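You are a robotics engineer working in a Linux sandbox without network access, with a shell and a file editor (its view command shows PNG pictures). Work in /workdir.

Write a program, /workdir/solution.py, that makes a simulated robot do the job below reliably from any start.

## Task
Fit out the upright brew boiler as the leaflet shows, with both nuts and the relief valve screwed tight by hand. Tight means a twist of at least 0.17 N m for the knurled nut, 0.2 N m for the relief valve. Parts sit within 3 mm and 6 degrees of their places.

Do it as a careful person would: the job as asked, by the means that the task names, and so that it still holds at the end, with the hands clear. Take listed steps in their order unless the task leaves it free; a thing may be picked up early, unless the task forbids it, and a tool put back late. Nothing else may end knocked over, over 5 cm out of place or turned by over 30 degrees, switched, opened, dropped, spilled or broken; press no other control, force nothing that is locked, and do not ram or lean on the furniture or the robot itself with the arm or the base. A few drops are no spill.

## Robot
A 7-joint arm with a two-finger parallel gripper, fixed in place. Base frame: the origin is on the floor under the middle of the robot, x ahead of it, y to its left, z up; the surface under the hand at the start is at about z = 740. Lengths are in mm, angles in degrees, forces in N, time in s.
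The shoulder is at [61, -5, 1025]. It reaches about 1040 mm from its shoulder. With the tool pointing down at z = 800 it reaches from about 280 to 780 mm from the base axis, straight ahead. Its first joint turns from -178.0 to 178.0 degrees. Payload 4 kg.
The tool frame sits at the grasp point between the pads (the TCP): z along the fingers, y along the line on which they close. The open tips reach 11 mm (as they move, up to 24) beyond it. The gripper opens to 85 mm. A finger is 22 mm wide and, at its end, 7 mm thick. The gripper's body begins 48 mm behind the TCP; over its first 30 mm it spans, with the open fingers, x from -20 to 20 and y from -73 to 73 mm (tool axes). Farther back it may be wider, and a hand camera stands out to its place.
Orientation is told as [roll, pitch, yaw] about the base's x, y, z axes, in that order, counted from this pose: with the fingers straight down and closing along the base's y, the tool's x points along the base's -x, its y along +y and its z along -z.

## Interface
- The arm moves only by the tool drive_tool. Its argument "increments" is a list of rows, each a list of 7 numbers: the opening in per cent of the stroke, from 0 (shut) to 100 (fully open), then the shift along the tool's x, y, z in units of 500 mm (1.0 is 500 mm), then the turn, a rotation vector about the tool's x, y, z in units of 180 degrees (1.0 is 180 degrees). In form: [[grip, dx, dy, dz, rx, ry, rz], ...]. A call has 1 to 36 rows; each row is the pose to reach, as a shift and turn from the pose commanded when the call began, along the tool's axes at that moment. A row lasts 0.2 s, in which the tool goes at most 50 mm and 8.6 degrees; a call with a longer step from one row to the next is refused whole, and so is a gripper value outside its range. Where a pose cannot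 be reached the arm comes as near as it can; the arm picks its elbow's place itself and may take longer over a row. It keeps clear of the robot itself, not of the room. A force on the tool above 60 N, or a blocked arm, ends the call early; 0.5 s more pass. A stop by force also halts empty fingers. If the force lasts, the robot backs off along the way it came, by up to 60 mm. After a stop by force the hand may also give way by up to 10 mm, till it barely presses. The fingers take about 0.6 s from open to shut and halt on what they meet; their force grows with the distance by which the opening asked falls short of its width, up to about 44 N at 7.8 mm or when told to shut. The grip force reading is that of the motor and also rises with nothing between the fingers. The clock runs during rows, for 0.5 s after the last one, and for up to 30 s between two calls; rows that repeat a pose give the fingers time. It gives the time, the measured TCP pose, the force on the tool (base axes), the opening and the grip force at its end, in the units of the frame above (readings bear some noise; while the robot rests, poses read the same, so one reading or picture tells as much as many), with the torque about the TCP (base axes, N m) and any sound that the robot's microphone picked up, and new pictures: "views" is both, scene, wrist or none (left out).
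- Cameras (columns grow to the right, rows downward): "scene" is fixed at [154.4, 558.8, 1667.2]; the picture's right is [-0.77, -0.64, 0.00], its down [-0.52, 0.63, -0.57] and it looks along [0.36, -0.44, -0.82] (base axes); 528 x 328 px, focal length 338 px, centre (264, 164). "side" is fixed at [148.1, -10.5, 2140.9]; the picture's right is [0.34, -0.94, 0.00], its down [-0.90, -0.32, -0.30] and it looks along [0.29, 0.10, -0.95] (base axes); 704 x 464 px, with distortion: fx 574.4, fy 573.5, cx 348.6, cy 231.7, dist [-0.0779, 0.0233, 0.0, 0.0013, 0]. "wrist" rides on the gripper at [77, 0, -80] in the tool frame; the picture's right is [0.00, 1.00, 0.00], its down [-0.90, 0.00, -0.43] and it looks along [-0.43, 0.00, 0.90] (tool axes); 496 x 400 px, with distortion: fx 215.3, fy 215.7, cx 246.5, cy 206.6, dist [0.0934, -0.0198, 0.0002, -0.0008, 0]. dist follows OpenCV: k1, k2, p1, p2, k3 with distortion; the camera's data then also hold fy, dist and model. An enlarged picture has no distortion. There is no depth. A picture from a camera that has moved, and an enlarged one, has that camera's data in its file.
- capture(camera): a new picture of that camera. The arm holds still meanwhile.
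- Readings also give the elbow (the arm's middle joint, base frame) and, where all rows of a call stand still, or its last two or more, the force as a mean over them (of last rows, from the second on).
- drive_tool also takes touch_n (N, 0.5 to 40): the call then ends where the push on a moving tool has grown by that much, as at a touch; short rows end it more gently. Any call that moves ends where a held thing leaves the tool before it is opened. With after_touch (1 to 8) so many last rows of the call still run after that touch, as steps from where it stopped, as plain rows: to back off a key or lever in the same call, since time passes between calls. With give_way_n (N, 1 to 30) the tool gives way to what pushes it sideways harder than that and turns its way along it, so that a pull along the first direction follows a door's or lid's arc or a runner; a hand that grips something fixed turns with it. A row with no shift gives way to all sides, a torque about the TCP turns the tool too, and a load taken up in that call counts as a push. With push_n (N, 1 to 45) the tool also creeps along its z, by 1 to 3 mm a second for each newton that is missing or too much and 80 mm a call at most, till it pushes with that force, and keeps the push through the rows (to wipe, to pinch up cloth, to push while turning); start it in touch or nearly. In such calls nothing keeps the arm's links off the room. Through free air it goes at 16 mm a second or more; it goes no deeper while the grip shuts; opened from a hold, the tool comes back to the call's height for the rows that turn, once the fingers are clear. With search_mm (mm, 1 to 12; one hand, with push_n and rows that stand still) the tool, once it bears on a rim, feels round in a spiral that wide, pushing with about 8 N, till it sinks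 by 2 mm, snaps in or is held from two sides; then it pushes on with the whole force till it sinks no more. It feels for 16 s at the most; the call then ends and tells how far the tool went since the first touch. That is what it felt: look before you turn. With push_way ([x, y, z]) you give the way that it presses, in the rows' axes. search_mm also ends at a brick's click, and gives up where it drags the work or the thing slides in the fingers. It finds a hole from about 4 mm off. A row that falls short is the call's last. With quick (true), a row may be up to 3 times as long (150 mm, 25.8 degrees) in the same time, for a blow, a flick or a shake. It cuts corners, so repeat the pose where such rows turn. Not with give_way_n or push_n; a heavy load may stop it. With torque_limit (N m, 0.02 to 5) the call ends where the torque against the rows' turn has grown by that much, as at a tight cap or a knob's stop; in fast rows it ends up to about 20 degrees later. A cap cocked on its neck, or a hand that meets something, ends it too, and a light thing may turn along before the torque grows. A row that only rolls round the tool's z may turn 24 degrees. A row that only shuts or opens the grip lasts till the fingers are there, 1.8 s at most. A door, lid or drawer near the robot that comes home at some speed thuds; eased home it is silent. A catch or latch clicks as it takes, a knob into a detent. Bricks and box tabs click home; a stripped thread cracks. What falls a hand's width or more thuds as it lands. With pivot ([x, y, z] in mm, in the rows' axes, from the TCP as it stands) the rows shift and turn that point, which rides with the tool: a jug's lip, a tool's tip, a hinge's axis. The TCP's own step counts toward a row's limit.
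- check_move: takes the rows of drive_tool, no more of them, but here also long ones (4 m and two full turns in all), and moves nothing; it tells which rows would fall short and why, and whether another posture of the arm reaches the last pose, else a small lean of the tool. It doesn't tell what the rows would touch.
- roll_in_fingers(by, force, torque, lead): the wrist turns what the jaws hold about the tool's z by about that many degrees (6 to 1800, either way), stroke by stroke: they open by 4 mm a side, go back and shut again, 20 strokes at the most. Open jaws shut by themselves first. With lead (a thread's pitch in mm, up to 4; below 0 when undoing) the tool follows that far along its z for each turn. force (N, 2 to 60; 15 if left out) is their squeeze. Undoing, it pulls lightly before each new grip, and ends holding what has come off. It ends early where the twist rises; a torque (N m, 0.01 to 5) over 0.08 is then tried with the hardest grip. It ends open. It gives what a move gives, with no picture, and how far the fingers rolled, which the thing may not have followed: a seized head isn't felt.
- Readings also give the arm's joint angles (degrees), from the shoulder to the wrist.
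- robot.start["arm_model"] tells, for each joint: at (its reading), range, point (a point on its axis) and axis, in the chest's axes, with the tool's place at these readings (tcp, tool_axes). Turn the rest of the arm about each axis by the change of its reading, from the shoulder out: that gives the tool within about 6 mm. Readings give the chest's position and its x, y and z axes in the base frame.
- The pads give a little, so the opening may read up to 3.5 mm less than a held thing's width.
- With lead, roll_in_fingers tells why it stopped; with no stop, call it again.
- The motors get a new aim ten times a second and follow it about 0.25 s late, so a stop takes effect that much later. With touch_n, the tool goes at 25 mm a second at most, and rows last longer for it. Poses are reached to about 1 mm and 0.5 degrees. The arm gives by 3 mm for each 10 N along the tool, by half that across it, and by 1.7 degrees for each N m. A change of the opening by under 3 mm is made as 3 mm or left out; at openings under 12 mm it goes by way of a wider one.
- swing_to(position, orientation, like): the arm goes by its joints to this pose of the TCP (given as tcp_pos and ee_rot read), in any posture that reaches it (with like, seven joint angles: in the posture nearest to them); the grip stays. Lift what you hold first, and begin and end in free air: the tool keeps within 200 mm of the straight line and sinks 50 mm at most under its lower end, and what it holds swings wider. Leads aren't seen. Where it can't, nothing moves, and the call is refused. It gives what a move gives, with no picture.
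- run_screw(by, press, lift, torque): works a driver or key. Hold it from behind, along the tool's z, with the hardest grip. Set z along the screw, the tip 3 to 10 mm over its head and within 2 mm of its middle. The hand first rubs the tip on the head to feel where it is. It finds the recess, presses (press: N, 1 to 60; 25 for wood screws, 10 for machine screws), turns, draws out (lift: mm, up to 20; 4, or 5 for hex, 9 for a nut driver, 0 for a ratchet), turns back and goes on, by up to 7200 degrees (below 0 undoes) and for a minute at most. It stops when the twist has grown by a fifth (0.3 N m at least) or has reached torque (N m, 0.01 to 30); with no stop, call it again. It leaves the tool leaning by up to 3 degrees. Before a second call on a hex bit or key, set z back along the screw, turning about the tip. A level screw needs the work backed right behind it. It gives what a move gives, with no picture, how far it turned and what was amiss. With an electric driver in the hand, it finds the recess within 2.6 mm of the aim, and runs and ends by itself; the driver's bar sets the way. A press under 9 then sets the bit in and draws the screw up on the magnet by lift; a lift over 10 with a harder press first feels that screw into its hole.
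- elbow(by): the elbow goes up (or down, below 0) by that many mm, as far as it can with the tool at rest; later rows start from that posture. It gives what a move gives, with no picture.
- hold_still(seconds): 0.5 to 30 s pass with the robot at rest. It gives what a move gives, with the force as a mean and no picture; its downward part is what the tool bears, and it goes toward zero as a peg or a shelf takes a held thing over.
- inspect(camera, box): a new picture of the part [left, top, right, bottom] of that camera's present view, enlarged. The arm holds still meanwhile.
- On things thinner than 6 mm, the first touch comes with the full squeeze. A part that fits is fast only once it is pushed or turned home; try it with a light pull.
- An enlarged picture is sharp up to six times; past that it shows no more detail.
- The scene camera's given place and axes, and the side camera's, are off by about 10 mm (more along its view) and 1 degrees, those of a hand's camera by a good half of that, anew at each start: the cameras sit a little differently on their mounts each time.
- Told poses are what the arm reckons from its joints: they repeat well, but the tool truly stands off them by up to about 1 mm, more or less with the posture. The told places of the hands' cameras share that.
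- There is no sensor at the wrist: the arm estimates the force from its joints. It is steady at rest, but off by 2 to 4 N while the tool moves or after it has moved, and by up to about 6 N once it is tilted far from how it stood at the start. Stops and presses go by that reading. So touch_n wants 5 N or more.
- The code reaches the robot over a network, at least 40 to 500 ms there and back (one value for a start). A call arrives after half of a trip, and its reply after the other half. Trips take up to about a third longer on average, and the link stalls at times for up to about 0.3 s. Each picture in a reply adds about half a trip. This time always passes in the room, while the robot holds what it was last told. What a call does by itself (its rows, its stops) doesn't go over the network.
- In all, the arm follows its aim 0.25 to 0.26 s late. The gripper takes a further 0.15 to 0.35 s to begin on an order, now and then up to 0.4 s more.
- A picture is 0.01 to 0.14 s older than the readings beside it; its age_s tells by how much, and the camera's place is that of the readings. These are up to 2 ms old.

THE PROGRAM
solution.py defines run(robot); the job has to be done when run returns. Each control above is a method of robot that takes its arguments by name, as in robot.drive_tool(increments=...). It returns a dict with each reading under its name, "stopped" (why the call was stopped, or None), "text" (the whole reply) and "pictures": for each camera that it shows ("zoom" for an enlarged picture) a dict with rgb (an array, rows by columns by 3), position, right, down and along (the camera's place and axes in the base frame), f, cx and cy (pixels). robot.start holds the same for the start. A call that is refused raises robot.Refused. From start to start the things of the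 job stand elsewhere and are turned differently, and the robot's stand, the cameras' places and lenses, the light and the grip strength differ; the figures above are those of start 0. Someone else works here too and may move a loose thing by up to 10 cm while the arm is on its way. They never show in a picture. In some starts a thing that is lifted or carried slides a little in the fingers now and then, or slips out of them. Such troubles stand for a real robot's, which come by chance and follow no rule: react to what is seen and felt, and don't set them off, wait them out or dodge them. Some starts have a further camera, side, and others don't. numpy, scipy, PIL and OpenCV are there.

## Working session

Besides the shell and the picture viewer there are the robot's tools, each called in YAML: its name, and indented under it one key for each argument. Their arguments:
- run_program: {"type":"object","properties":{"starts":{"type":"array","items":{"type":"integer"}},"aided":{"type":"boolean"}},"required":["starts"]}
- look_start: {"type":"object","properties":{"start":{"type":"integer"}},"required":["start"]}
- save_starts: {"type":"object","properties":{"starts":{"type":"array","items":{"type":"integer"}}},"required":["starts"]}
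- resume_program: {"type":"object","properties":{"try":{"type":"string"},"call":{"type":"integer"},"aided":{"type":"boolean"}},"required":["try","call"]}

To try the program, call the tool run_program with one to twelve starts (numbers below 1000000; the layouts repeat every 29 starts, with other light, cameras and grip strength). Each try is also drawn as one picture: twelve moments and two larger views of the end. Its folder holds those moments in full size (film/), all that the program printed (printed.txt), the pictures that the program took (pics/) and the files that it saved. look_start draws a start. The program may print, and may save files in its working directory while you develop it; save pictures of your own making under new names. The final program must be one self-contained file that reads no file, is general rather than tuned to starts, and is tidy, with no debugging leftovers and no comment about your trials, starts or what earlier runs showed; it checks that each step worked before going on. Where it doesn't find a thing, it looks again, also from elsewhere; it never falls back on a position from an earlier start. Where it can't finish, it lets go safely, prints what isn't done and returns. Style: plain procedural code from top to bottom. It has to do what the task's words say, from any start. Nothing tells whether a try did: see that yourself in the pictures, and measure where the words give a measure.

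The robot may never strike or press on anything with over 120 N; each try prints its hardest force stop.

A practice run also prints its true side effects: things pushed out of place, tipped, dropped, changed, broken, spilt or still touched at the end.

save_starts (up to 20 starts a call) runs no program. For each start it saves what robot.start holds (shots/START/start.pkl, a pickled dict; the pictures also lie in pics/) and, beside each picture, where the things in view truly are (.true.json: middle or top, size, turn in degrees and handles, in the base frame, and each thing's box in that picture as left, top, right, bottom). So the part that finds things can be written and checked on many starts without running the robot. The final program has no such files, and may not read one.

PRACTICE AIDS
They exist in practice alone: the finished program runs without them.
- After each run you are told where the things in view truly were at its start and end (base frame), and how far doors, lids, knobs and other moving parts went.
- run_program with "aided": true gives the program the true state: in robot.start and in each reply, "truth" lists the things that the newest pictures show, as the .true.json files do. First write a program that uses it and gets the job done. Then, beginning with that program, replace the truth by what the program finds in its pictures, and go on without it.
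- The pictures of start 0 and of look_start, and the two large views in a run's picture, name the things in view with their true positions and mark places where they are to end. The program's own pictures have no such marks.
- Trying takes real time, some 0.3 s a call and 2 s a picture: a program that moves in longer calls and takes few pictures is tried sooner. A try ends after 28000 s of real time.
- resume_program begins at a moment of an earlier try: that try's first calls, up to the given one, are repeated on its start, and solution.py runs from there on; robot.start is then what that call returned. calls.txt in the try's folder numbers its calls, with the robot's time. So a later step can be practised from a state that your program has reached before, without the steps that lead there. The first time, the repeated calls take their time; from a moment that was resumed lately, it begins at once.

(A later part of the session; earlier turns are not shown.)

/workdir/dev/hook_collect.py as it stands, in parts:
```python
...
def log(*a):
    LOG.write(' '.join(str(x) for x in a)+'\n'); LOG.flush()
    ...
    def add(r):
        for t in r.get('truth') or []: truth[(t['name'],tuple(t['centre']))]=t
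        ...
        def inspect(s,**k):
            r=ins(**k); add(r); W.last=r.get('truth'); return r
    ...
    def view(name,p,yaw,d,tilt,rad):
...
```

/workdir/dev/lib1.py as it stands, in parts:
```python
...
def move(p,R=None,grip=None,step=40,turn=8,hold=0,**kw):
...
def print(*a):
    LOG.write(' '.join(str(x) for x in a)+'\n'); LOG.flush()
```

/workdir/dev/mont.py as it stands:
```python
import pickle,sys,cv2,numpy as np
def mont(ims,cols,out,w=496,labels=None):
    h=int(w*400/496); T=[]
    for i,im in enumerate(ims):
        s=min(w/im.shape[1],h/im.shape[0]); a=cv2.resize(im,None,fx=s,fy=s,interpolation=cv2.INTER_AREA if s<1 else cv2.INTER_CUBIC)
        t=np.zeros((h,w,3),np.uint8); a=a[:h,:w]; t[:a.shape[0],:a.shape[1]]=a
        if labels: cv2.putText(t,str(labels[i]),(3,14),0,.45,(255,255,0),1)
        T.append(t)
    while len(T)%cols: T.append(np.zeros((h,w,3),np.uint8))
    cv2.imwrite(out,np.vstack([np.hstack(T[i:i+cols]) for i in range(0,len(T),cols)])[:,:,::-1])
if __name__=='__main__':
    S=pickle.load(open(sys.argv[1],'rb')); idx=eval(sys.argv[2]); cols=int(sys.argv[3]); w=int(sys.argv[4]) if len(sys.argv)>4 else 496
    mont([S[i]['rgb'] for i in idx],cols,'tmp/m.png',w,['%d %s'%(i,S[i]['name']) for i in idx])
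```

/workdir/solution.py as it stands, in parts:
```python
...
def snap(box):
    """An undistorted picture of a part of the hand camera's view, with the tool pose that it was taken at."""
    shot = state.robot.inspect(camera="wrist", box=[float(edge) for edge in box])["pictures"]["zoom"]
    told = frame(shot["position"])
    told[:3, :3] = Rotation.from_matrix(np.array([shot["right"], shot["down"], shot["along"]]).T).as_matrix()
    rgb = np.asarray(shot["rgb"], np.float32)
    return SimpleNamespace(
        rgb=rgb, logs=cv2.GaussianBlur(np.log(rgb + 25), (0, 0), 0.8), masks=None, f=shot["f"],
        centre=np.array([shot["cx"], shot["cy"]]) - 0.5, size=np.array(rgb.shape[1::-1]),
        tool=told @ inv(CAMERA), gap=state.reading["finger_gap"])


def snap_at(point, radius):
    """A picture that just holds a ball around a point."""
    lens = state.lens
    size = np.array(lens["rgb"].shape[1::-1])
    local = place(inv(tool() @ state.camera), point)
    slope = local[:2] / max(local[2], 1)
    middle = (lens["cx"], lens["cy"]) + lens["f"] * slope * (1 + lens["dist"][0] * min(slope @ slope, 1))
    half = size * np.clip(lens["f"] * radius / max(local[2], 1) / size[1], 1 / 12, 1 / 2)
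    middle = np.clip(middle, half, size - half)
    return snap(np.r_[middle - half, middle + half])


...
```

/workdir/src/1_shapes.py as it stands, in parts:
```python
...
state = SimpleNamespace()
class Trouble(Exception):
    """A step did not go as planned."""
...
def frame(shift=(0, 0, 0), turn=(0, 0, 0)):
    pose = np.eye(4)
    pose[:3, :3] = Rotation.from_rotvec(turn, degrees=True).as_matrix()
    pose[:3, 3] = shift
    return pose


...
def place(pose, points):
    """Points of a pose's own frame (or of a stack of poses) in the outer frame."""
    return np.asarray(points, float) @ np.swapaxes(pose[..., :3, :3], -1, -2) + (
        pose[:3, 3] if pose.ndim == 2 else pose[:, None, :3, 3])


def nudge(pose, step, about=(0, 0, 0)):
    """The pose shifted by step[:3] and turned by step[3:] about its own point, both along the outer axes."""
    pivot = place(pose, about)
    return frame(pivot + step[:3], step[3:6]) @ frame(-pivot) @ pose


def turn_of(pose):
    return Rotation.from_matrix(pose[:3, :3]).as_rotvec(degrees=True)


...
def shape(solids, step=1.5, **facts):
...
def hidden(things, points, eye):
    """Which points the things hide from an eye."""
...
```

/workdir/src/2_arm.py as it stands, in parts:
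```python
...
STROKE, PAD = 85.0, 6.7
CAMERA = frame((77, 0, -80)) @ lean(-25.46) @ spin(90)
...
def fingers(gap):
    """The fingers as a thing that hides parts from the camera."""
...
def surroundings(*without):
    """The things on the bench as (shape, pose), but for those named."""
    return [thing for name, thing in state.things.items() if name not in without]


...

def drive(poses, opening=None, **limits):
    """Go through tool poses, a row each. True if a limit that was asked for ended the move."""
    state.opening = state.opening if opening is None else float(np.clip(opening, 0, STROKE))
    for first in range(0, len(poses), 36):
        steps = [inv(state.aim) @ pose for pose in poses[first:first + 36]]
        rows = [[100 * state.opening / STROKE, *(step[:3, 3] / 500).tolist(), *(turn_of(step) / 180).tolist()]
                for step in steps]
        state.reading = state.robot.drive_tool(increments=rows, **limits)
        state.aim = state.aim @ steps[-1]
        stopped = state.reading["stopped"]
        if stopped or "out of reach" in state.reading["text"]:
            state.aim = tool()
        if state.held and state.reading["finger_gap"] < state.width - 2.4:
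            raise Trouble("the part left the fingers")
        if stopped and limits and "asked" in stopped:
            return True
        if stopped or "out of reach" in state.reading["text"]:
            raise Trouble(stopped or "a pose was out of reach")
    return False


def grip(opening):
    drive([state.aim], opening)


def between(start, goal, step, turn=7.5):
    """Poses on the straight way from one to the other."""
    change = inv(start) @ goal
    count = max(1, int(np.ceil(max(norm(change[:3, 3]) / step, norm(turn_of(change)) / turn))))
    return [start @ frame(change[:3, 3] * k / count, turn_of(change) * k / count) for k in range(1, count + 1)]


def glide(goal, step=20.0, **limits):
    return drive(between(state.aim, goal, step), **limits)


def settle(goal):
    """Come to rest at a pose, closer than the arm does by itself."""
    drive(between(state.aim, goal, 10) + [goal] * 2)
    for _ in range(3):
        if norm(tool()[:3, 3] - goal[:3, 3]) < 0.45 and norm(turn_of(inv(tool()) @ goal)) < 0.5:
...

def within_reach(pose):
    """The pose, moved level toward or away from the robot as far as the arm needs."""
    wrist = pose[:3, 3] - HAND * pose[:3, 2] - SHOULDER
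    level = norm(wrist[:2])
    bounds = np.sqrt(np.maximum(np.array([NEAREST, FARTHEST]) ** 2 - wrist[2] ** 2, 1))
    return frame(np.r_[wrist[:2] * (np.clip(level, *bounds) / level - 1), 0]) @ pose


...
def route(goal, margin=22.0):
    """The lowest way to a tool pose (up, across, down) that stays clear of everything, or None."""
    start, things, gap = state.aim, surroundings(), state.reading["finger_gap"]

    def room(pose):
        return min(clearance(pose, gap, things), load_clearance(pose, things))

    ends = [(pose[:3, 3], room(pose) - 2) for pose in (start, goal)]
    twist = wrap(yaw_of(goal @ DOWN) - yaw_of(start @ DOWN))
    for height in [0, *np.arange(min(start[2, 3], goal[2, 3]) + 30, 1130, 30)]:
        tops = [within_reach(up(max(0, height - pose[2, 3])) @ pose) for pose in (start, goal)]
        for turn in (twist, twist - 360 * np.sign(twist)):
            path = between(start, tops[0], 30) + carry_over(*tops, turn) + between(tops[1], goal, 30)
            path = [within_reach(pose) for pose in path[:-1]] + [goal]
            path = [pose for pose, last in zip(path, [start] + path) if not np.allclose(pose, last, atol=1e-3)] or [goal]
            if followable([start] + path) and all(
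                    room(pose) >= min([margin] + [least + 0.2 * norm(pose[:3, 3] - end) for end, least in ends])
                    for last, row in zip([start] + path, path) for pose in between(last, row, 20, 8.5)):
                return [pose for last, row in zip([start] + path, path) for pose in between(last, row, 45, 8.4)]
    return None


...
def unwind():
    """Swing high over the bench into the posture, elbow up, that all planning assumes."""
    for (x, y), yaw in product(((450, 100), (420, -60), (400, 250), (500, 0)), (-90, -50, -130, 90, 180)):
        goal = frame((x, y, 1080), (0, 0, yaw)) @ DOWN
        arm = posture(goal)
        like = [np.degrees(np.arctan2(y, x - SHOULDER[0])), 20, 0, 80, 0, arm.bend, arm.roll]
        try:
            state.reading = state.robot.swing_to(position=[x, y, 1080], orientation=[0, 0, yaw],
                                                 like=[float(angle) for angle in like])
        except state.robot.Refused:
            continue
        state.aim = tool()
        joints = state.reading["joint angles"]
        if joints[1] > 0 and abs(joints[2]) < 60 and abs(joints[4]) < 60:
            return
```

View /workdir/tmp/m.png

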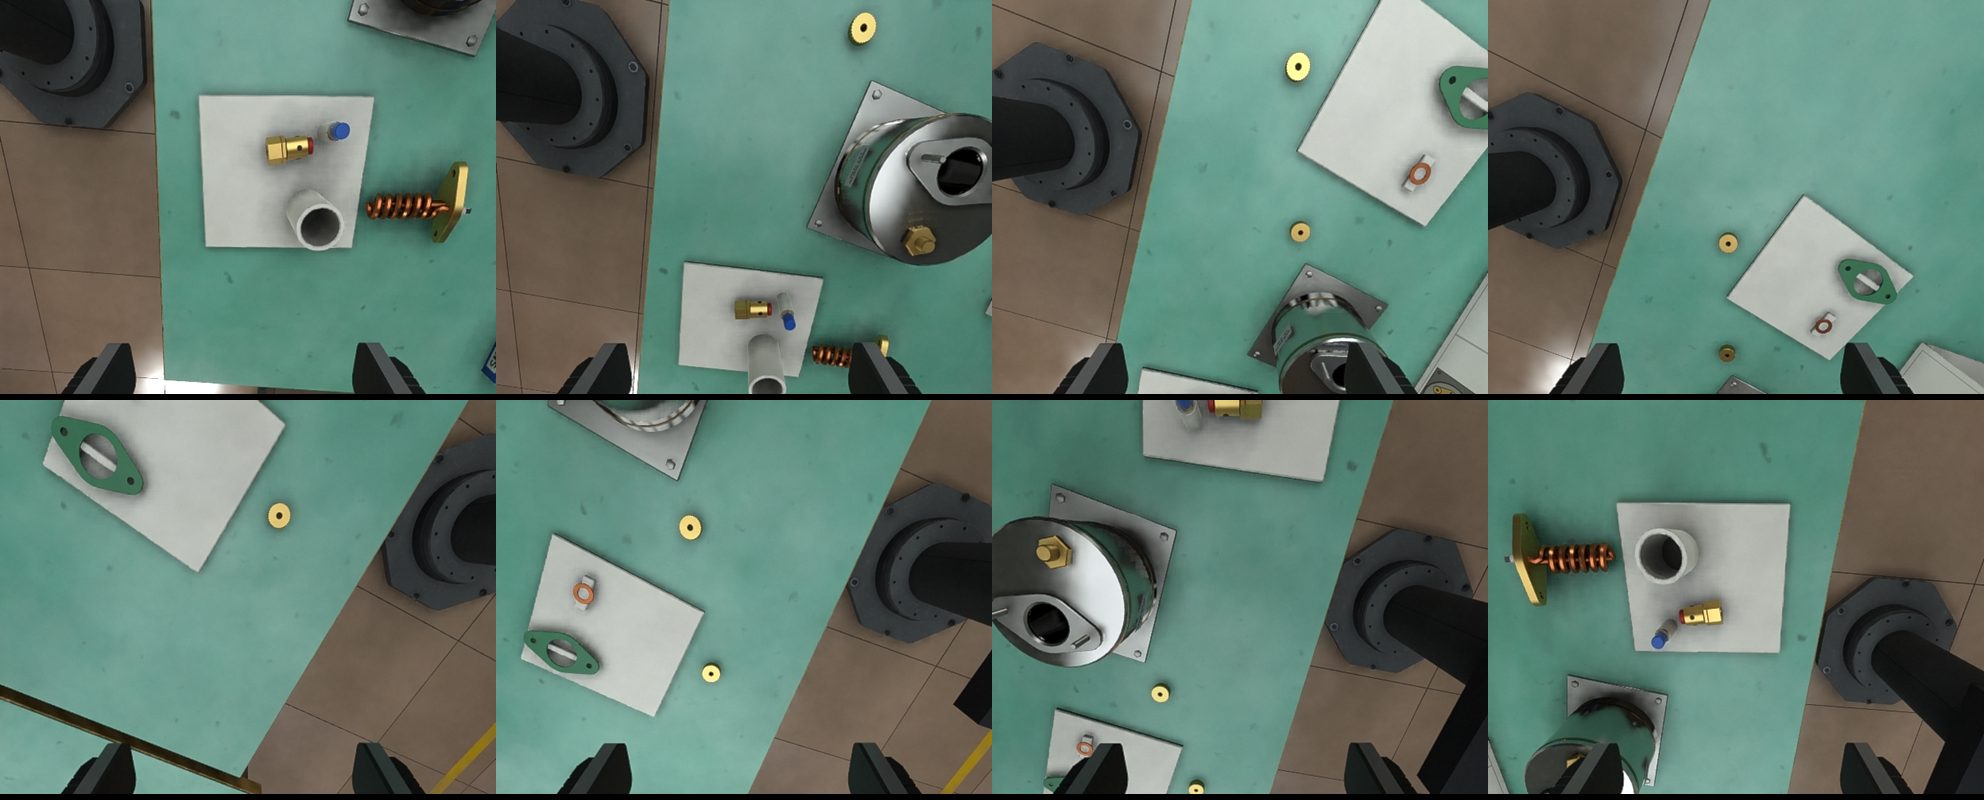

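```bash
cd /workdir; python3 -c "
import pickle,sys
sys.path.insert(0,'dev')
from mont import mont
P=[]
for s in (1,2,14):
    D=pickle.load(open('runs/008_start%d/data.pkl'%s,'rb'))
    P+=[p.rgb for p in D['sweep']]
mont(P,8,'tmp/m.png',250)
"; python3 - <<'E'
import json,glob,numpy as np
for s in range(20):
    T={}
    for f in glob.glob('/workdir/shots/%d/pics/*.true.json'%s):
        d=json.load(open(f))
        if isinstance(d,dict): d=d.get('things') or d.get('truth') or list(d.values())[0]
        for t in d: T[(t['name'],tuple(t['centre']))]=t
    print(s,' | '.join('%s %d,%d,%d y%d t%d'%(t['name'].split()[-1][:4],*t['centre'],t['yaw'],t['tilt']) for k,t in sorted(T.items())))
E
```

```text
0 elem 607,-189,790 y31 t0 | wash 591,382,757 y-77 t0 | gask 574,465,757 y-77 t0 | boar 587,-67,790 y-86 t0 | nut 351,418,746 y62 t0 | nut 393,314,746 y101 t0 | valv 586,0,760 y-164 t93 | prob 628,-14,787 y-86 t0 | boil 588,162,816 y21 t0
1 elem 723,-123,790 y-103 t0 | wash 636,365,757 y-84 t0 | gask 629,450,757 y-84 t0 | boar 604,-113,790 y-79 t0 | nut 456,539,746 y103 t0 | nut 500,411,754 y-34 t0 | valv 447,-25,752 y-95 t93 | prob 638,-55,787 y-79 t0 | boil 601,154,816 y-60 t0
2 elem 587,-252,790 y119 t0 | wash 605,338,757 y-90 t0 | gask 609,423,757 y-90 t0 | boar 554,-152,790 y-75 t0 | nut 391,293,746 y-10 t0 | nut 541,320,754 y-4 t0 | leaf 799,46,873 y-88 t0 | valv 332,-68,752 y-64 t93 | prob 584,-92,787 y-75 t0 | boil 566,125,816 y131 t0
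3 elem 634,13,790 y-26 t0 | wash 645,385,757 y-97 t0 | gask 658,469,757 y-97 t0 | nut 438,354,746 y63 t0 | nut 591,370,754 y-15 t0 | valv 559,-109,760 y-45 t93 | prob 645,-66,787 y-93 t0 | boil 536,217,816 y-2 t0
4 elem 614,-46,798 y-47 t0 | wash 649,384,757 y-105 t0 | gask 674,466,757 y-105 t0 | nut 438,327,746 y-27 t0 | nut 600,392,754 y-60 t0 | valv 513,-52,759 y53 t74 | prob 663,-86,787 y-124 t0 | boil 549,161,816 y33 t0
5 elem 520,-122,790 y171 t0 | wash 636,293,757 y-93 t0 | gask 643,377,757 y-93 t0 | nut 594,309,754 y-83 t0 | nut 638,516,746 y-104 t0 | valv 577,-19,752 y28 t93 | prob 759,-59,787 y-65 t0 | boil 704,129,816 y78 t0
6 elem 541,17,790 y30 t0 | wash 616,252,757 y-88 t0 | gask 616,337,757 y-88 t0 | boar 574,291,748 y-88 t0 | nut 495,295,754 y-177 t0 | nut 609,137,746 y-32 t0 | valv 737,-265,757 y170 t78 | prob 778,-118,787 y-88 t0 | boil 711,19,816 y2 t0
7 elem 642,-220,790 y-60 t0 | wash 560,240,757 y-73 t0 | gask 538,323,757 y-73 t0 | boar 509,267,748 y-73 t0 | nut 445,203,754 y-15 t0 | nut 593,206,754 y-45 t0 | valv 508,-162,758 y-26 t78 | prob 566,-215,787 y-98 t0 | boil 532,48,816 y13 t0
8 elem 631,-179,790 y27 t0 | wash 655,244,757 y-93 t0 | gask 662,328,757 y-93 t0 | nut 456,238,746 y-151 t0 | nut 511,285,750 y68 t23 | valv 340,-173,752 y2 t93 | prob 564,-177,787 y-86 t0 | boil 534,34,816 y-124 t0
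9 elem 735,-270,762 y-115 t83 | wash 725,215,757 y-99 t0 | gask 740,299,757 y-99 t0 | boar 581,-253,790 y-86 t0 | nut 552,265,746 y28 t0 | nut 625,106,746 y128 t0 | valv 583,-220,760 y102 t93 | prob 622,-200,787 y-86 t0 | boil 708,-25,816 y-98 t0
10 elem 528,51,762 y-26 t83 | wash 641,365,757 y-103 t0 | gask 663,448,757 y-103 t0 | nut 392,372,746 y76 t0 | nut 431,268,746 y-77 t0 | valv 498,-185,760 y-123 t93 | prob 624,-82,787 y-101 t0 | boil 615,193,816 y84 t0
11 elem 552,37,790 y44 t0 | wash 613,277,757 y-100 t0 | gask 631,360,757 y-100 t0 | boar 676,-133,790 y-100 t0 | nut 505,382,754 y-94 t0 | nut 547,236,751 y135 t28 | valv 537,-107,752 y-38 t93 | prob 729,-91,787 y-100 t0 | boil 734,93,816 y11 t0
12 elem 683,-85,790 y-12 t0 | wash 601,270,757 y-90 t0 | gask 604,355,757 y-90 t0 | boar 563,-196,790 y-79 t0 | nut 413,251,746 y120 t0 | nut 519,458,746 y46 t0 | valv 449,-61,752 y90 t93 | prob 598,-138,787 y-79 t0 | boil 531,92,816 y-66 t0
13 elem 666,-372,790 y152 t0 | wash 668,216,757 y-59 t0 | gask 627,291,757 y-59 t0 | boar 612,230,748 y-59 t0 | nut 436,173,746 y-93 t0 | nut 587,143,754 y-5 t0 | valv 518,-243,760 y-10 t93 | prob 649,-215,787 y-109 t0 | boil 616,-14,816 y22 t0
14 elem 479,-109,790 y-155 t0 | wash 653,312,757 y-68 t0 | gask 624,392,757 y-68 t0 | boar 573,-237,790 y-114 t0 | nut 511,307,754 y59 t0 | nut 532,233,752 y38 t37 | valv 459,-10,752 y132 t93 | prob 634,-210,787 y-114 t0 | boil 652,90,816 y128 t0
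15 elem 769,-274,790 y-82 t0 | wash 613,237,757 y-92 t0 | gask 619,322,757 y-92 t0 | boar 574,279,748 y-92 t0 | nut 426,338,746 y103 t0 | nut 473,261,752 y47 t37 | valv 641,-161,760 y-110 t93 | prob 684,-165,787 y-87 t0 | boil 563,42,816 y-50 t0
16 elem 704,-7,790 y-158 t0 | wash 613,241,757 y-87 t0 | gask 612,326,757 y-87 t0 | boar 571,-193,790 y-83 t0 | nut 423,316,746 y-23 t0 | nut 442,207,746 y67 t0 | valv 464,-152,758 y75 t76 | prob 610,-138,787 y-83 t0 | boil 500,52,816 y-51 t0
17 elem 418,-5,790 y118 t0 | wash 636,269,757 y-96 t0 | gask 648,354,757 y-96 t0 | boar 600,313,748 y-96 t0 | nut 373,142,746 y-13 t0 | nut 420,244,746 y-101 t0 | valv 368,-107,752 y-138 t93 | prob 627,-165,787 y-111 t0 | boil 616,63,816 y-102 t0
18 elem 575,-251,798 y-40 t0 | wash 600,305,757 y-93 t0 | gask 607,390,757 y-93 t0 | boar 596,-159,790 y-69 t0 | nut 379,249,746 y115 t0 | nut 507,509,746 y-107 t0 | valv 406,6,752 y-59 t93 | prob 620,-96,787 y-69 t0 | boil 581,134,816 y-36 t0
19 elem 557,19,790 y160 t0 | wash 701,270,757 y-90 t0 | gask 704,355,757 y-90 t0 | boar 660,310,748 y-90 t0 | nut 481,284,746 y-128 t0 | nut 567,439,746 y-14 t0 | valv 634,-147,760 y-24 t93 | prob 748,-204,787 y-126 t0 | boil 734,108,816 y-23 t0
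```

View /workdir/tmp/m.png

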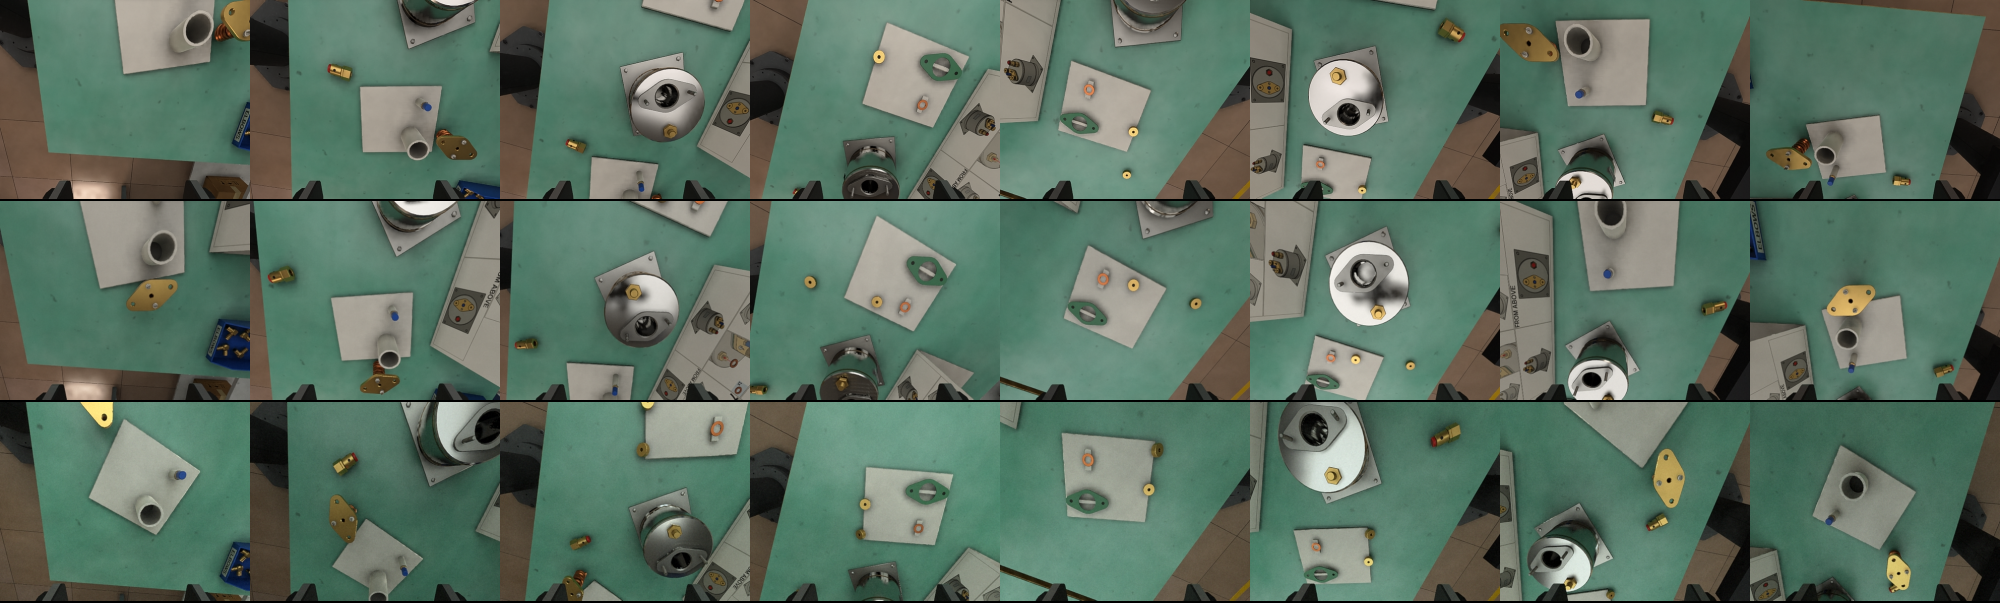

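```bash
cd /workdir; cat > dev/colours.py <<'E'
import pickle,numpy as np,cv2,sys
sys.path.insert(0,'dev')
from mont import mont
out=[]
for s in (1,2,9,14):
    D=pickle.load(open('runs/008_start%d/data.pkl'%s,'rb'))
    H=np.zeros((300,300,3)); N=np.zeros((300,300))
    for k,v in D.items():
        if k in('truth','pads','sweep'): continue
        for p in v:
            a=cv2.GaussianBlur(p.rgb.astype(np.float32),(0,0),1).reshape(-1,3); l=np.log(a+8)
            ok=a.max(1)>35
            u=np.clip(((l[:,0]-l[:,1])*100+150).astype(int),0,299)[ok]; w=np.clip(((l[:,2]-l[:,1])*100+170).astype(int),0,299)[ok]
            np.add.at(N,(w,u),1); np.add.at(H,(w,u),a[ok]/a[ok].max(1)[:,None])
    im=(H/np.maximum(N,1)[...,None]*np.clip(np.log1p(N)/7,0,1)[...,None]*255).astype(np.uint8)
    im=cv2.resize(im,None,fx=1.6,fy=1.6,interpolation=0)
    for g in np.arange(-1.5,1.6,.5):
        x=int((g*100+150)*1.6); y=int((g*100+170)*1.6); im[:,min(x,479)]=im[:,min(x,479)]//2+(90 if g==0 else 35); im[min(y,479)]=im[min(y,479)]//2+(90 if g==0 else 35)
    out.append(im)
cv2.imwrite('tmp/m.png',np.hstack(out)[...,::-1])
from PIL import Image
for s in range(20):
    a=np.array(Image.open('shots/%d/pics/000_wrist.png'%s).convert('RGB')).astype(np.float32) if True else 0
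    a=cv2.GaussianBlur(a,(0,0),1.5).reshape(-1,3); l=np.log(a+8); u=l[:,0]-l[:,1]; v=l[:,2]-l[:,1]
    g=(u<-.2)&(a[:,1]>50); w=(abs(u)<.15)&(abs(v)<.2)&(a[:,1]>110)
    print(s,'bench',np.round(np.percentile(u[g],[5,50,95]),2),np.round(np.percentile(v[g],[5,50,95]),2),int(np.median(a[g,1])),'pale',np.round(np.median(u[w]),2),np.round(np.median(v[w]),2),int(np.median(a[w,1])))
E
ls shots/0/pics; python3 dev/colours.py
```

```text
000_scene.json
000_scene.png
000_scene.true.json
000_side.json
000_side.png
000_side.true.json
000_wrist.json
000_wrist.png
000_wrist.true.json
0 bench [-0.45 -0.37 -0.27] [-0.15 -0.13 -0.09] 147 pale 0.0 -0.06 150
1 bench [-0.42 -0.34 -0.23] [-0.17 -0.14 -0.11] 121 pale 0.04 -0.08 143
2 bench [-0.43 -0.35 -0.26] [-0.17 -0.14 -0.11] 116 pale 0.03 -0.08 136
3 bench [-0.52 -0.42 -0.31] [-0.13 -0.09 -0.07] 121 pale -0.05 -0.03 139
4 bench [-0.51 -0.43 -0.33] [-0.09 -0.07 -0.04] 167 pale -0.06 -0.02 152
5 bench [-0.39 -0.32 -0.23] [-0.18 -0.15 -0.13] 149 pale 0.06 -0.1 147
6 bench [-0.45 -0.37 -0.28] [-0.14 -0.11 -0.08] 139 pale 0.06 -0.06 118
7 bench [-0.43 -0.33 -0.25] [-0.21 -0.17 -0.14] 149 pale 0.02 -0.12 145
8 bench [-0.38 -0.3  -0.23] [-0.2  -0.16 -0.14] 152 pale 0.06 -0.11 129
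9 bench [-0.5  -0.41 -0.3 ] [-0.14 -0.11 -0.08] 133 pale 0.04 -0.06 126
10 bench [-0.44 -0.36 -0.25] [-0.15 -0.12 -0.1 ] 138 pale 0.02 -0.07 143
11 bench [-0.41 -0.35 -0.23] [-0.15 -0.13 -0.04] 238 pale 0.07 -0.07 192
12 bench [-0.45 -0.38 -0.27] [-0.16 -0.14 -0.1 ] 137 pale 0.01 -0.07 164
13 bench [-0.43 -0.35 -0.25] [-0.22 -0.18 -0.15] 155 pale 0.09 -0.14 126
14 bench [-0.49 -0.41 -0.3 ] [-0.2  -0.17 -0.12] 120 pale -0.03 -0.1 138
15 bench [-0.43 -0.34 -0.27] [-0.14 -0.12 -0.1 ] 200 pale 0.06 -0.07 161
16 bench [-0.45 -0.38 -0.29] [-0.14 -0.11 -0.07] 170 pale -0.02 -0.04 191
17 bench [-0.52 -0.42 -0.34] [-0.13 -0.08 -0.06] 141 pale -0.07 -0.04 134
18 bench [-0.42 -0.34 -0.23] [-0.21 -0.19 -0.14] 121 pale 0.04 -0.11 138
19 bench [-0.45 -0.36 -0.26] [-0.15 -0.12 -0.09] 132 pale 0.02 -0.06 134
```

View /workdir/tmp/m.png

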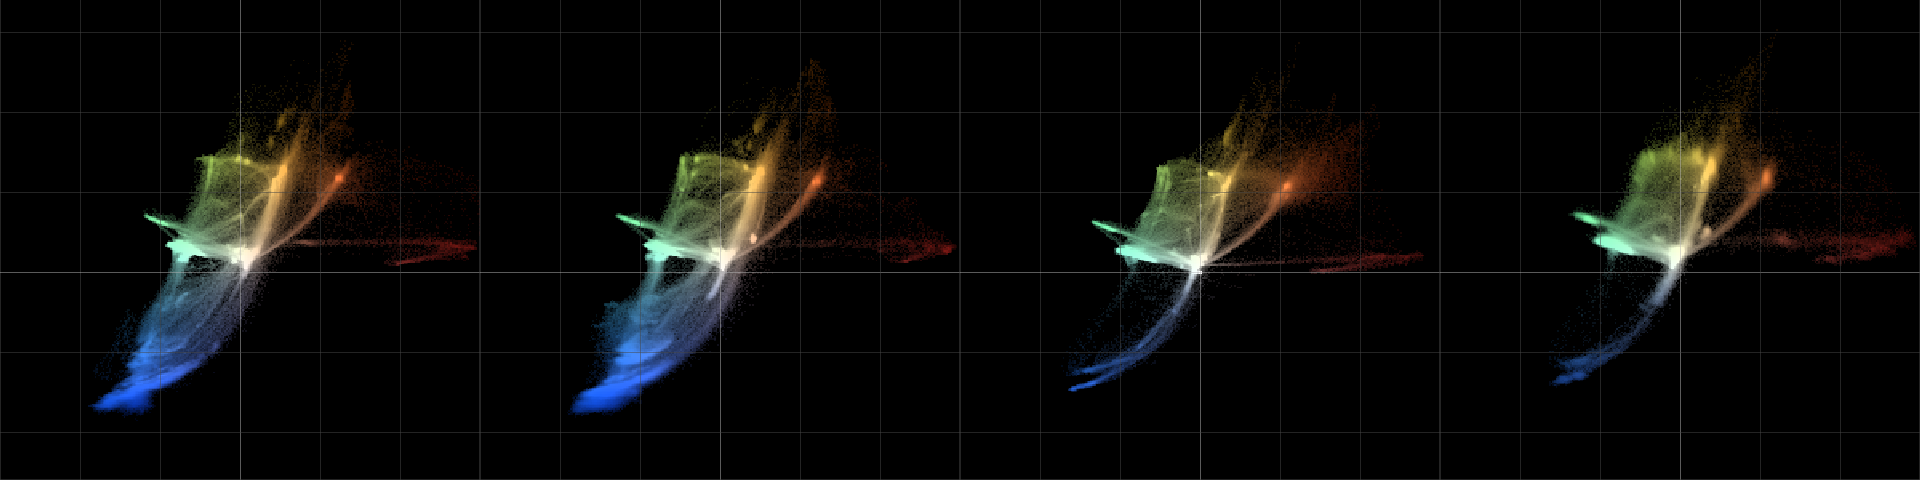

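```bash
cd /workdir; python3 - <<'E'
import re
s=open('src/2_arm.py').read()
old=s[s.index('def drive('):s.index('def within_reach(')]
new='''def drive(poses, opening=None, **limits):
    """Go through tool poses, a row each. True if a limit that was asked for ended the move."""
    state.opening = state.opening if opening is None else float(np.clip(opening, 0, STROKE))
    for first in range(0, len(poses), 36):
        steps = [inv(tool()) @ pose for pose in poses[first:first + 36]]
        rows = [[100 * state.opening / STROKE, *(step[:3, 3] / 500).tolist(), *(turn_of(step) / 180).tolist()]
                for step in steps]
        try:
            state.reading = state.robot.drive_tool(increments=rows, **limits)
        except state.robot.Refused as refusal:
            raise Trouble(f"a move was refused: {refusal}") from None
        stopped = state.reading["stopped"]
        if state.held and state.reading["finger_gap"] < state.width - 2.4:
            state.held = None
            raise Trouble("the part left the fingers")
        if stopped and limits and "asked" in stopped:
            return True
        if stopped or "out of reach" in state.reading["text"]:
            raise Trouble(stopped or "a pose was out of reach")
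    return False


def grip(opening):
    drive([tool()], opening)


def between(start, goal, step, turn=7.5):
    """Poses on the straight way from one to the other."""
    change = inv(start) @ goal
    count = max(1, int(np.ceil(max(norm(change[:3, 3]) / step, norm(turn_of(change)) / turn))))
    return [start @ frame(change[:3, 3] * k / count, turn_of(change) * k / count) for k in range(1, count + 1)]


def glide(goal, step=20.0, **limits):
    return drive(between(tool(), goal, step), **limits)


def settle(goal):
    """Come to rest at a pose, closer than the arm does by itself."""
    for _ in range(4):
        if norm(tool()[:3, 3] - goal[:3, 3]) < 0.4 and norm(turn_of(inv(tool()) @ goal)) < 0.4:
            break
        drive(between(tool(), goal, 15) + [goal])


'''
s=s.replace(old,new).replace('state.aim, surroundings()','tool(), surroundings()').replace('        state.aim = tool()\n','')
s=s.replace('between(last, row, 45, 8.4)','between(last, row, 42, 7.8)')
assert 'state.aim' not in s
open('src/2_arm.py','w').write(s)
E
cat > src/3_camera.py <<'E'
# ---------------------------------------------------------------- pictures

# Each colour's range of hue and least saturation, in the plane of log(R / G) and log(G / B).
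HUES = {"red": (-20, 18, 0.3), "copper": (18, 54, 0.13), "brass": (50, 132, 0.27), "green": (135, 163, 0.22),
        "bench": (160, 192, 0.16), "blue": (200, 275, 0.35)}
BENCH_TINT = np.array([-0.38, 0.07])


def snap(box):
    """An undistorted picture of a part of the hand camera's view, with the tool pose that it was taken at."""
    shot = state.robot.inspect(camera="wrist", box=[float(edge) for edge in box])["pictures"]["zoom"]
    told = frame(shot["position"])
    told[:3, :3] = Rotation.from_matrix(np.array([shot["right"], shot["down"], shot["along"]]).T).as_matrix()
    rgb = np.asarray(shot["rgb"], np.float32)
    smooth = np.log(cv2.GaussianBlur(rgb, (0, 0), 0.8) + 8)
    return SimpleNamespace(
        rgb=rgb, logs=cv2.GaussianBlur(np.log(rgb + 25), (0, 0), 0.8), tint=smooth[..., :2] - smooth[..., 1:],
        f=shot["f"], centre=np.array([shot["cx"], shot["cy"]]) - 0.5, size=np.array(rgb.shape[1::-1]),
        tool=told @ inv(CAMERA), gap=state.reading["finger_gap"])


def snap_at(point, radius):
    """A picture that just holds a ball around a point."""
    lens = state.lens
    size = np.array(lens["rgb"].shape[1::-1])
    local = place(inv(tool() @ state.camera), point)
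    slope = local[:2] / max(local[2], 1)
    middle = (lens["cx"], lens["cy"]) + lens["f"] * slope * (1 + lens["dist"][0] * min(slope @ slope, 1))
    half = size * np.clip(lens["f"] * radius / max(local[2], 1) / size[1], 1 / 12, 1 / 2)
    middle = np.clip(middle, half, size - half)
    return snap(np.r_[middle - half, middle + half])


def eye_of(picture):
    return picture.tool @ state.camera


def pixels(picture, points):
    local = place(inv(eye_of(picture)), points)
    return local[..., :2] / np.maximum(local[..., 2:], 1) * picture.f + picture.centre


def in_frame(picture, spots, border=4):
    return ((spots > border) & (spots < picture.size - 1 - border)).all(-1)


def outline_mask(picture, things, grow=1):
    """The pixels that the things cover."""
    mask = np.zeros(picture.size[::-1], np.uint8)
    for model, pose in things:
        for solid in model.bodies:
            corners = [np.r_[point, z] for point in solid.outline for z in (solid.low, solid.high)]
            spots = np.clip(pixels(picture, place(pose, corners)), -4000, 4000)
            cv2.fillConvexPoly(mask, cv2.convexHull(spots.round().astype(np.int32)), 1)
    return cv2.dilate(mask, np.ones((grow, grow), np.uint8)) > 0


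def balance_colours(pictures):
    """Take the camera's colour cast from the green of the bench."""
    tints = np.concatenate([picture.tint[(picture.tint[..., 0] < -0.2) & (abs(picture.tint[..., 1] - 0.13) < 0.15)]
                            for picture in pictures])
    state.cast = np.median(tints, axis=0) - BENCH_TINT if len(tints) else np.zeros(2)


def sort_colours(picture):
    """Give a picture a mask for each colour, and one of the pixels that the fingers leave free."""
    red, yellow = np.moveaxis(picture.tint - state.cast, 2, 0)
    hue, saturation = (np.degrees(np.arctan2(yellow, red)) + 40) % 360 - 40, np.hypot(red, yellow)
    picture.free = ~outline_mask(picture, [(fingers(picture.gap), picture.tool)])
    lit = picture.rgb.max(2) > 22
    picture.masks = {colour: lit & (hue > low) & (hue < high) & (saturation > least)
                     for colour, (low, high, least) in HUES.items()}
    picture.masks["pale"] = (saturation < 0.14) & (picture.rgb[..., 1] > 60)
    picture.masks["steel"] = ~picture.masks["bench"] & ~picture.masks["brass"]
    return picture


def look_up(picture, image, points):
    """An image's values where points fall in the picture, and which of them the picture shows."""
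    spots = pixels(picture, points)
    columns, rows = np.moveaxis(np.clip(spots.round(), 0, picture.size - 1).astype(int), -1, 0)
    return image[rows, columns], in_frame(picture, spots, 1) & picture.free[rows, columns]


def showing(pictures, point, things=()):
    """Those of the pictures in which a point is in view."""
    return [picture for picture in pictures if look_up(picture, picture.free, np.array([point]))[1][0]
            and not hidden(things, np.array([point]), eye_of(picture)[:3, 3])[0]]


# ---------------------------------------------------------------- rough poses from colours

def colour_layers(model, picture, softness):
    """For each colour of a model, how well each pixel suits it; a thing may also hide parts of itself."""
    own = np.any([picture.masks[colour] for colour in model.palette if colour not in ("bench", "steel")], axis=0)
    layers = [np.maximum(picture.masks[colour], 0.6 * own * (colour not in ("bench", "steel"))).astype(np.float32)
              for colour in model.palette]
    return np.dstack([cv2.GaussianBlur(layer, (0, 0), softness) for layer in layers])


def cover(model, poses, pictures, layers):
    """For a stack of poses, the share of a model's skin that has its colour in the pictures."""
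    points, total, count = place(poses, model.skin), 0, 3.0
    for picture, layer in zip(pictures, layers):
        values, shown = look_up(picture, layer, points)
        total = total + (values[:, np.arange(len(model.skin)), model.colours] * shown).sum(1)
        count = count + shown.sum(1)
    return total / count


def best_cover(model, poses, pictures, spread):
    """The pose that suits the colours best: one of those given, bettered by ever smaller random steps."""
    random, score = np.random.default_rng(0), 0
    for blur, scales in ((2.5, (1, 1, 0.8, 0.6, 0.5)), (1.0, (0.4, 0.3, 0.25, 0.2, 0.15, 0.1))):
        middle = place(poses[0], model.middle)
        layers = [colour_layers(model, picture, blur * picture.f / norm(middle - eye_of(picture)[:3, 3]))
                  for picture in pictures]
        for scale in scales:
            scores = cover(model, poses, pictures, layers)
            best, score = poses[np.argsort(-scores)[:6]], scores.max()
            parents = best[random.integers(len(best), size=150)]
            steps = random.normal(size=(150, 6)) * spread * scale * (random.random((150, 6)) < 0.6)
            children = parents.copy()
            children[:, :3, :3] = Rotation.from_rotvec(steps[:, 3:], degrees=True).as_matrix() @ parents[:, :3, :3]
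            children[:, :3, 3] += steps[:, :3] + (parents - children)[:, :3, :3] @ model.middle
            poses = np.r_[best, children]
    return poses[0], score


def colour_spots(colour, pictures, heights, things=()):
    """Places over the bench where several pictures agree on a patch of a colour, the surest first."""
    filled, rays = [], []
    for picture in pictures:
        mask = cv2.morphologyEx(picture.masks[colour].astype(np.uint8), cv2.MORPH_OPEN, np.ones((2, 2), np.uint8))
        image = np.zeros(mask.shape, np.float32)
        for contour in cv2.findContours(mask, cv2.RETR_EXTERNAL, cv2.CHAIN_APPROX_SIMPLE)[0]:
            hull = cv2.convexHull(contour)
            moments, eye = cv2.moments(hull), eye_of(picture)
            if 30 < moments["m00"] * ((eye[2, 3] - np.mean(heights)) / picture.f) ** 2 < 12000:
                cv2.fillConvexPoly(image, hull, 1)
                slope = (np.array([moments["m10"], moments["m01"]]) / moments["m00"] - picture.centre) / picture.f
                way = eye[:3, :3] @ np.r_[slope, 1]
                rays.append(eye[:3, 3] + np.outer((heights - eye[2, 3]) / way[2], way))
        filled.append(cv2.GaussianBlur(image, (0, 0), 4))
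    if not rays:
        return []
    rays, votes, count = np.array(rays), 0, 0.7
    for picture, image in zip(pictures, filled):
        values, shown = look_up(picture, image, rays)
        shown &= ~hidden(things, rays.reshape(-1, 3), eye_of(picture)[:3, 3]).reshape(shown.shape)
        votes, count = votes + values * shown, count + shown
    scores, spots = votes / count, []
    for k in np.argsort(-scores.max(1)):
        point = rays[k, scores[k].argmax()]
        if on_bench(point) and all(norm(point - other) > 12 for other in spots):
            spots.append(point)
    return spots


def on_bench(point):
    return cv2.pointPolygonTest(state.bench, (float(point[0]), float(point[1])), True) > 0


# ---------------------------------------------------------------- exact poses from edges

def edge_offsets(picture, spots, normals, reach):
    """How far along its normal the nearest clear edge lies from each spot, and how clear it is."""
    steps = np.arange(-2 * reach - 2, 2 * reach + 3) / 2
    profile = 0
    for aside in (-1.5, 0, 1.5):
        line = (spots + aside * normals[:, ::-1] * (-1, 1))[:, None] + steps[:, None] * normals[:, None]
        profile = profile + cv2.remap(picture.logs, line.astype(np.float32), None, cv2.INTER_LINEAR,
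                                      borderMode=cv2.BORDER_REPLICATE) / 3
    slope = norm(profile[:, 2:] - profile[:, :-2], axis=2)
    before, here, after, steps = slope[:, :-2], slope[:, 1:-1], slope[:, 2:], steps[2:-2]
    merit = (here >= after) * (here > before) * here ** 2 / (here ** 2 + 0.08 ** 2) * np.exp(-1.4 * (steps / reach) ** 2)
    best = np.arange(len(spots)), merit.argmax(1)
    fraction = (before[best] - after[best]) / np.minimum(before[best] - 2 * here[best] + after[best], -1e-9) / 2
    return (steps[best[1]] + np.clip(fraction, -0.5, 0.5) / 2,
            (merit[best] > 0) * here[best] ** 2 / (here[best] ** 2 + 0.05 ** 2))


def edge_rows(model, pose, picture, things, reach):
    """For each edge point in view: its offset in pixels, its weight, and the offset's rates of change
    with the model's pose (as for nudge) and with the camera's mount."""
    eye = eye_of(picture)
    sight = place(inv(pose), eye[:3, 3]) - model.edges[:, :3]
    one, other = (sight * model.edges[:, 6:9]).sum(1) > 0, (sight * model.edges[:, 9:12]).sum(1) > 0
    edges = model.edges[(one != other) | (one & (model.edges[:, 12] > 0))]
    points = place(pose, edges[:, :3])
    shown = in_frame(picture, pixels(picture, points))
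    shown[shown] = ~hidden([(model, pose), *things], points[shown], eye[:3, 3])
    if not shown.any():
        return np.zeros((0, 14))
    points, spots = points[shown], pixels(picture, points[shown])
    along = pixels(picture, points + 0.01 * edges[shown, 3:6] @ pose[:3, :3].T) - spots
    normals = along[:, ::-1] * (1, -1) / (norm(along, axis=1)[:, None] + 1e-12)
    local = place(inv(eye), points)
    rate = np.c_[normals, -(normals * local[:, :2]).sum(1) / local[:, 2]] * picture.f / local[:, 2:]
    outer = rate @ eye[:3, :3].T
    return np.c_[np.transpose(edge_offsets(picture, spots, normals, reach)),
                 outer, np.radians(np.cross(points - place(pose, model.middle), outer)),
                 -rate, -np.radians(np.cross(local, rate))]


def fit(model, pose, pictures, spread, reach=10, things=(), mount=(0.001,) * 6, pad_pictures=()):
    """Lay a model's edges on those of the pictures; return its pose and the share of them that is found.

    "spread" is how far the pose may be off (shifts, turns), "mount" the same for the camera on the hand.
    """
    things = [(other, where) for other, where in things
              if norm(place(where, other.middle) - place(pose, model.middle)) < other.radius + model.radius + 120]
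    stiffness, moved = 1 / np.r_[spread, mount] ** 2, np.zeros(12)
    for pixel_reach in [int(r) for r in np.geomspace(reach, 2, 7).round()] + [2, 2]:
        rows = [edge_rows(model, pose, picture, [(fingers(picture.gap), picture.tool), *things], pixel_reach)
                for picture in pictures]
        rows += [edge_rows(pads(picture.gap), picture.tool, picture, [], pixel_reach) * np.r_[1, 3, [0] * 6, [1] * 6]
                 for picture in pad_pictures]
        rows = np.concatenate(rows + [np.zeros((0, 14))])
        offsets, clear, rates, step = rows[:, 0], rows[:, 1], rows[:, 2:], np.zeros(12)
        for _ in range(6):
            weighted = rates.T * clear / (1 + ((offsets - rates @ step) / (0.35 * pixel_reach)) ** 2) ** 2 / 4
            step = np.linalg.solve(weighted @ rates + np.diag(stiffness), weighted @ offsets - stiffness * moved)
        pose, moved = nudge(pose, step[:6], model.middle), moved + step
        state.camera = state.camera @ frame(*step[6:].reshape(2, 3) * (mount[0] > 0.01))
    return pose, (np.minimum(clear, 1) * (abs(offsets - rates @ step) < 1.2)).sum() / max(len(rows), 20)


E
python3 - <<'E'
import pickle
for s in (1,2,9,14):
    D=pickle.load(open('/workdir/runs/008_start%d/data.pkl'%s,'rb'))
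    for t in D['truth']:
        if t['name'] in ('leaflet',) or 'bin' in t['name']: print(s,t)
    print(D['pads'].gap,[p.f for p in D['boiler']],D['pads'].f)
E
grep -n "pad" dev/f*.py | head -20
```

```text
1 {'name': 'leaflet', 'centre': [838.0, 290.0, 873.0], 'size': [420.0, 193.0, 265.0], 'yaw': -86.0, 'tilt': 0, 'foot_top_z': [740.0, 1005.0]}
55.2 [563.9, 588.8, 563.6, 564.5, 588.2] 454.8
2 {'name': 'leaflet', 'centre': [799.0, 46.0, 873.0], 'size': [420.0, 193.0, 265.0], 'yaw': -88.0, 'tilt': 0, 'foot_top_z': [740.0, 1005.0]}
55.2 [563.9, 587.6, 564.2, 563.9, 588.8] 454.8
55.2 [567.5, 589.9, 570.5, 568.1, 589.9] 454.8
14 {'name': 'leaflet', 'centre': [897.0, 112.0, 873.0], 'size': [420.0, 193.0, 265.0], 'yaw': -91.0, 'tilt': 0, 'foot_top_z': [740.0, 1005.0]}
55.2 [565.7, 589.2, 565.7, 565.7, 588.8] 454.8
```

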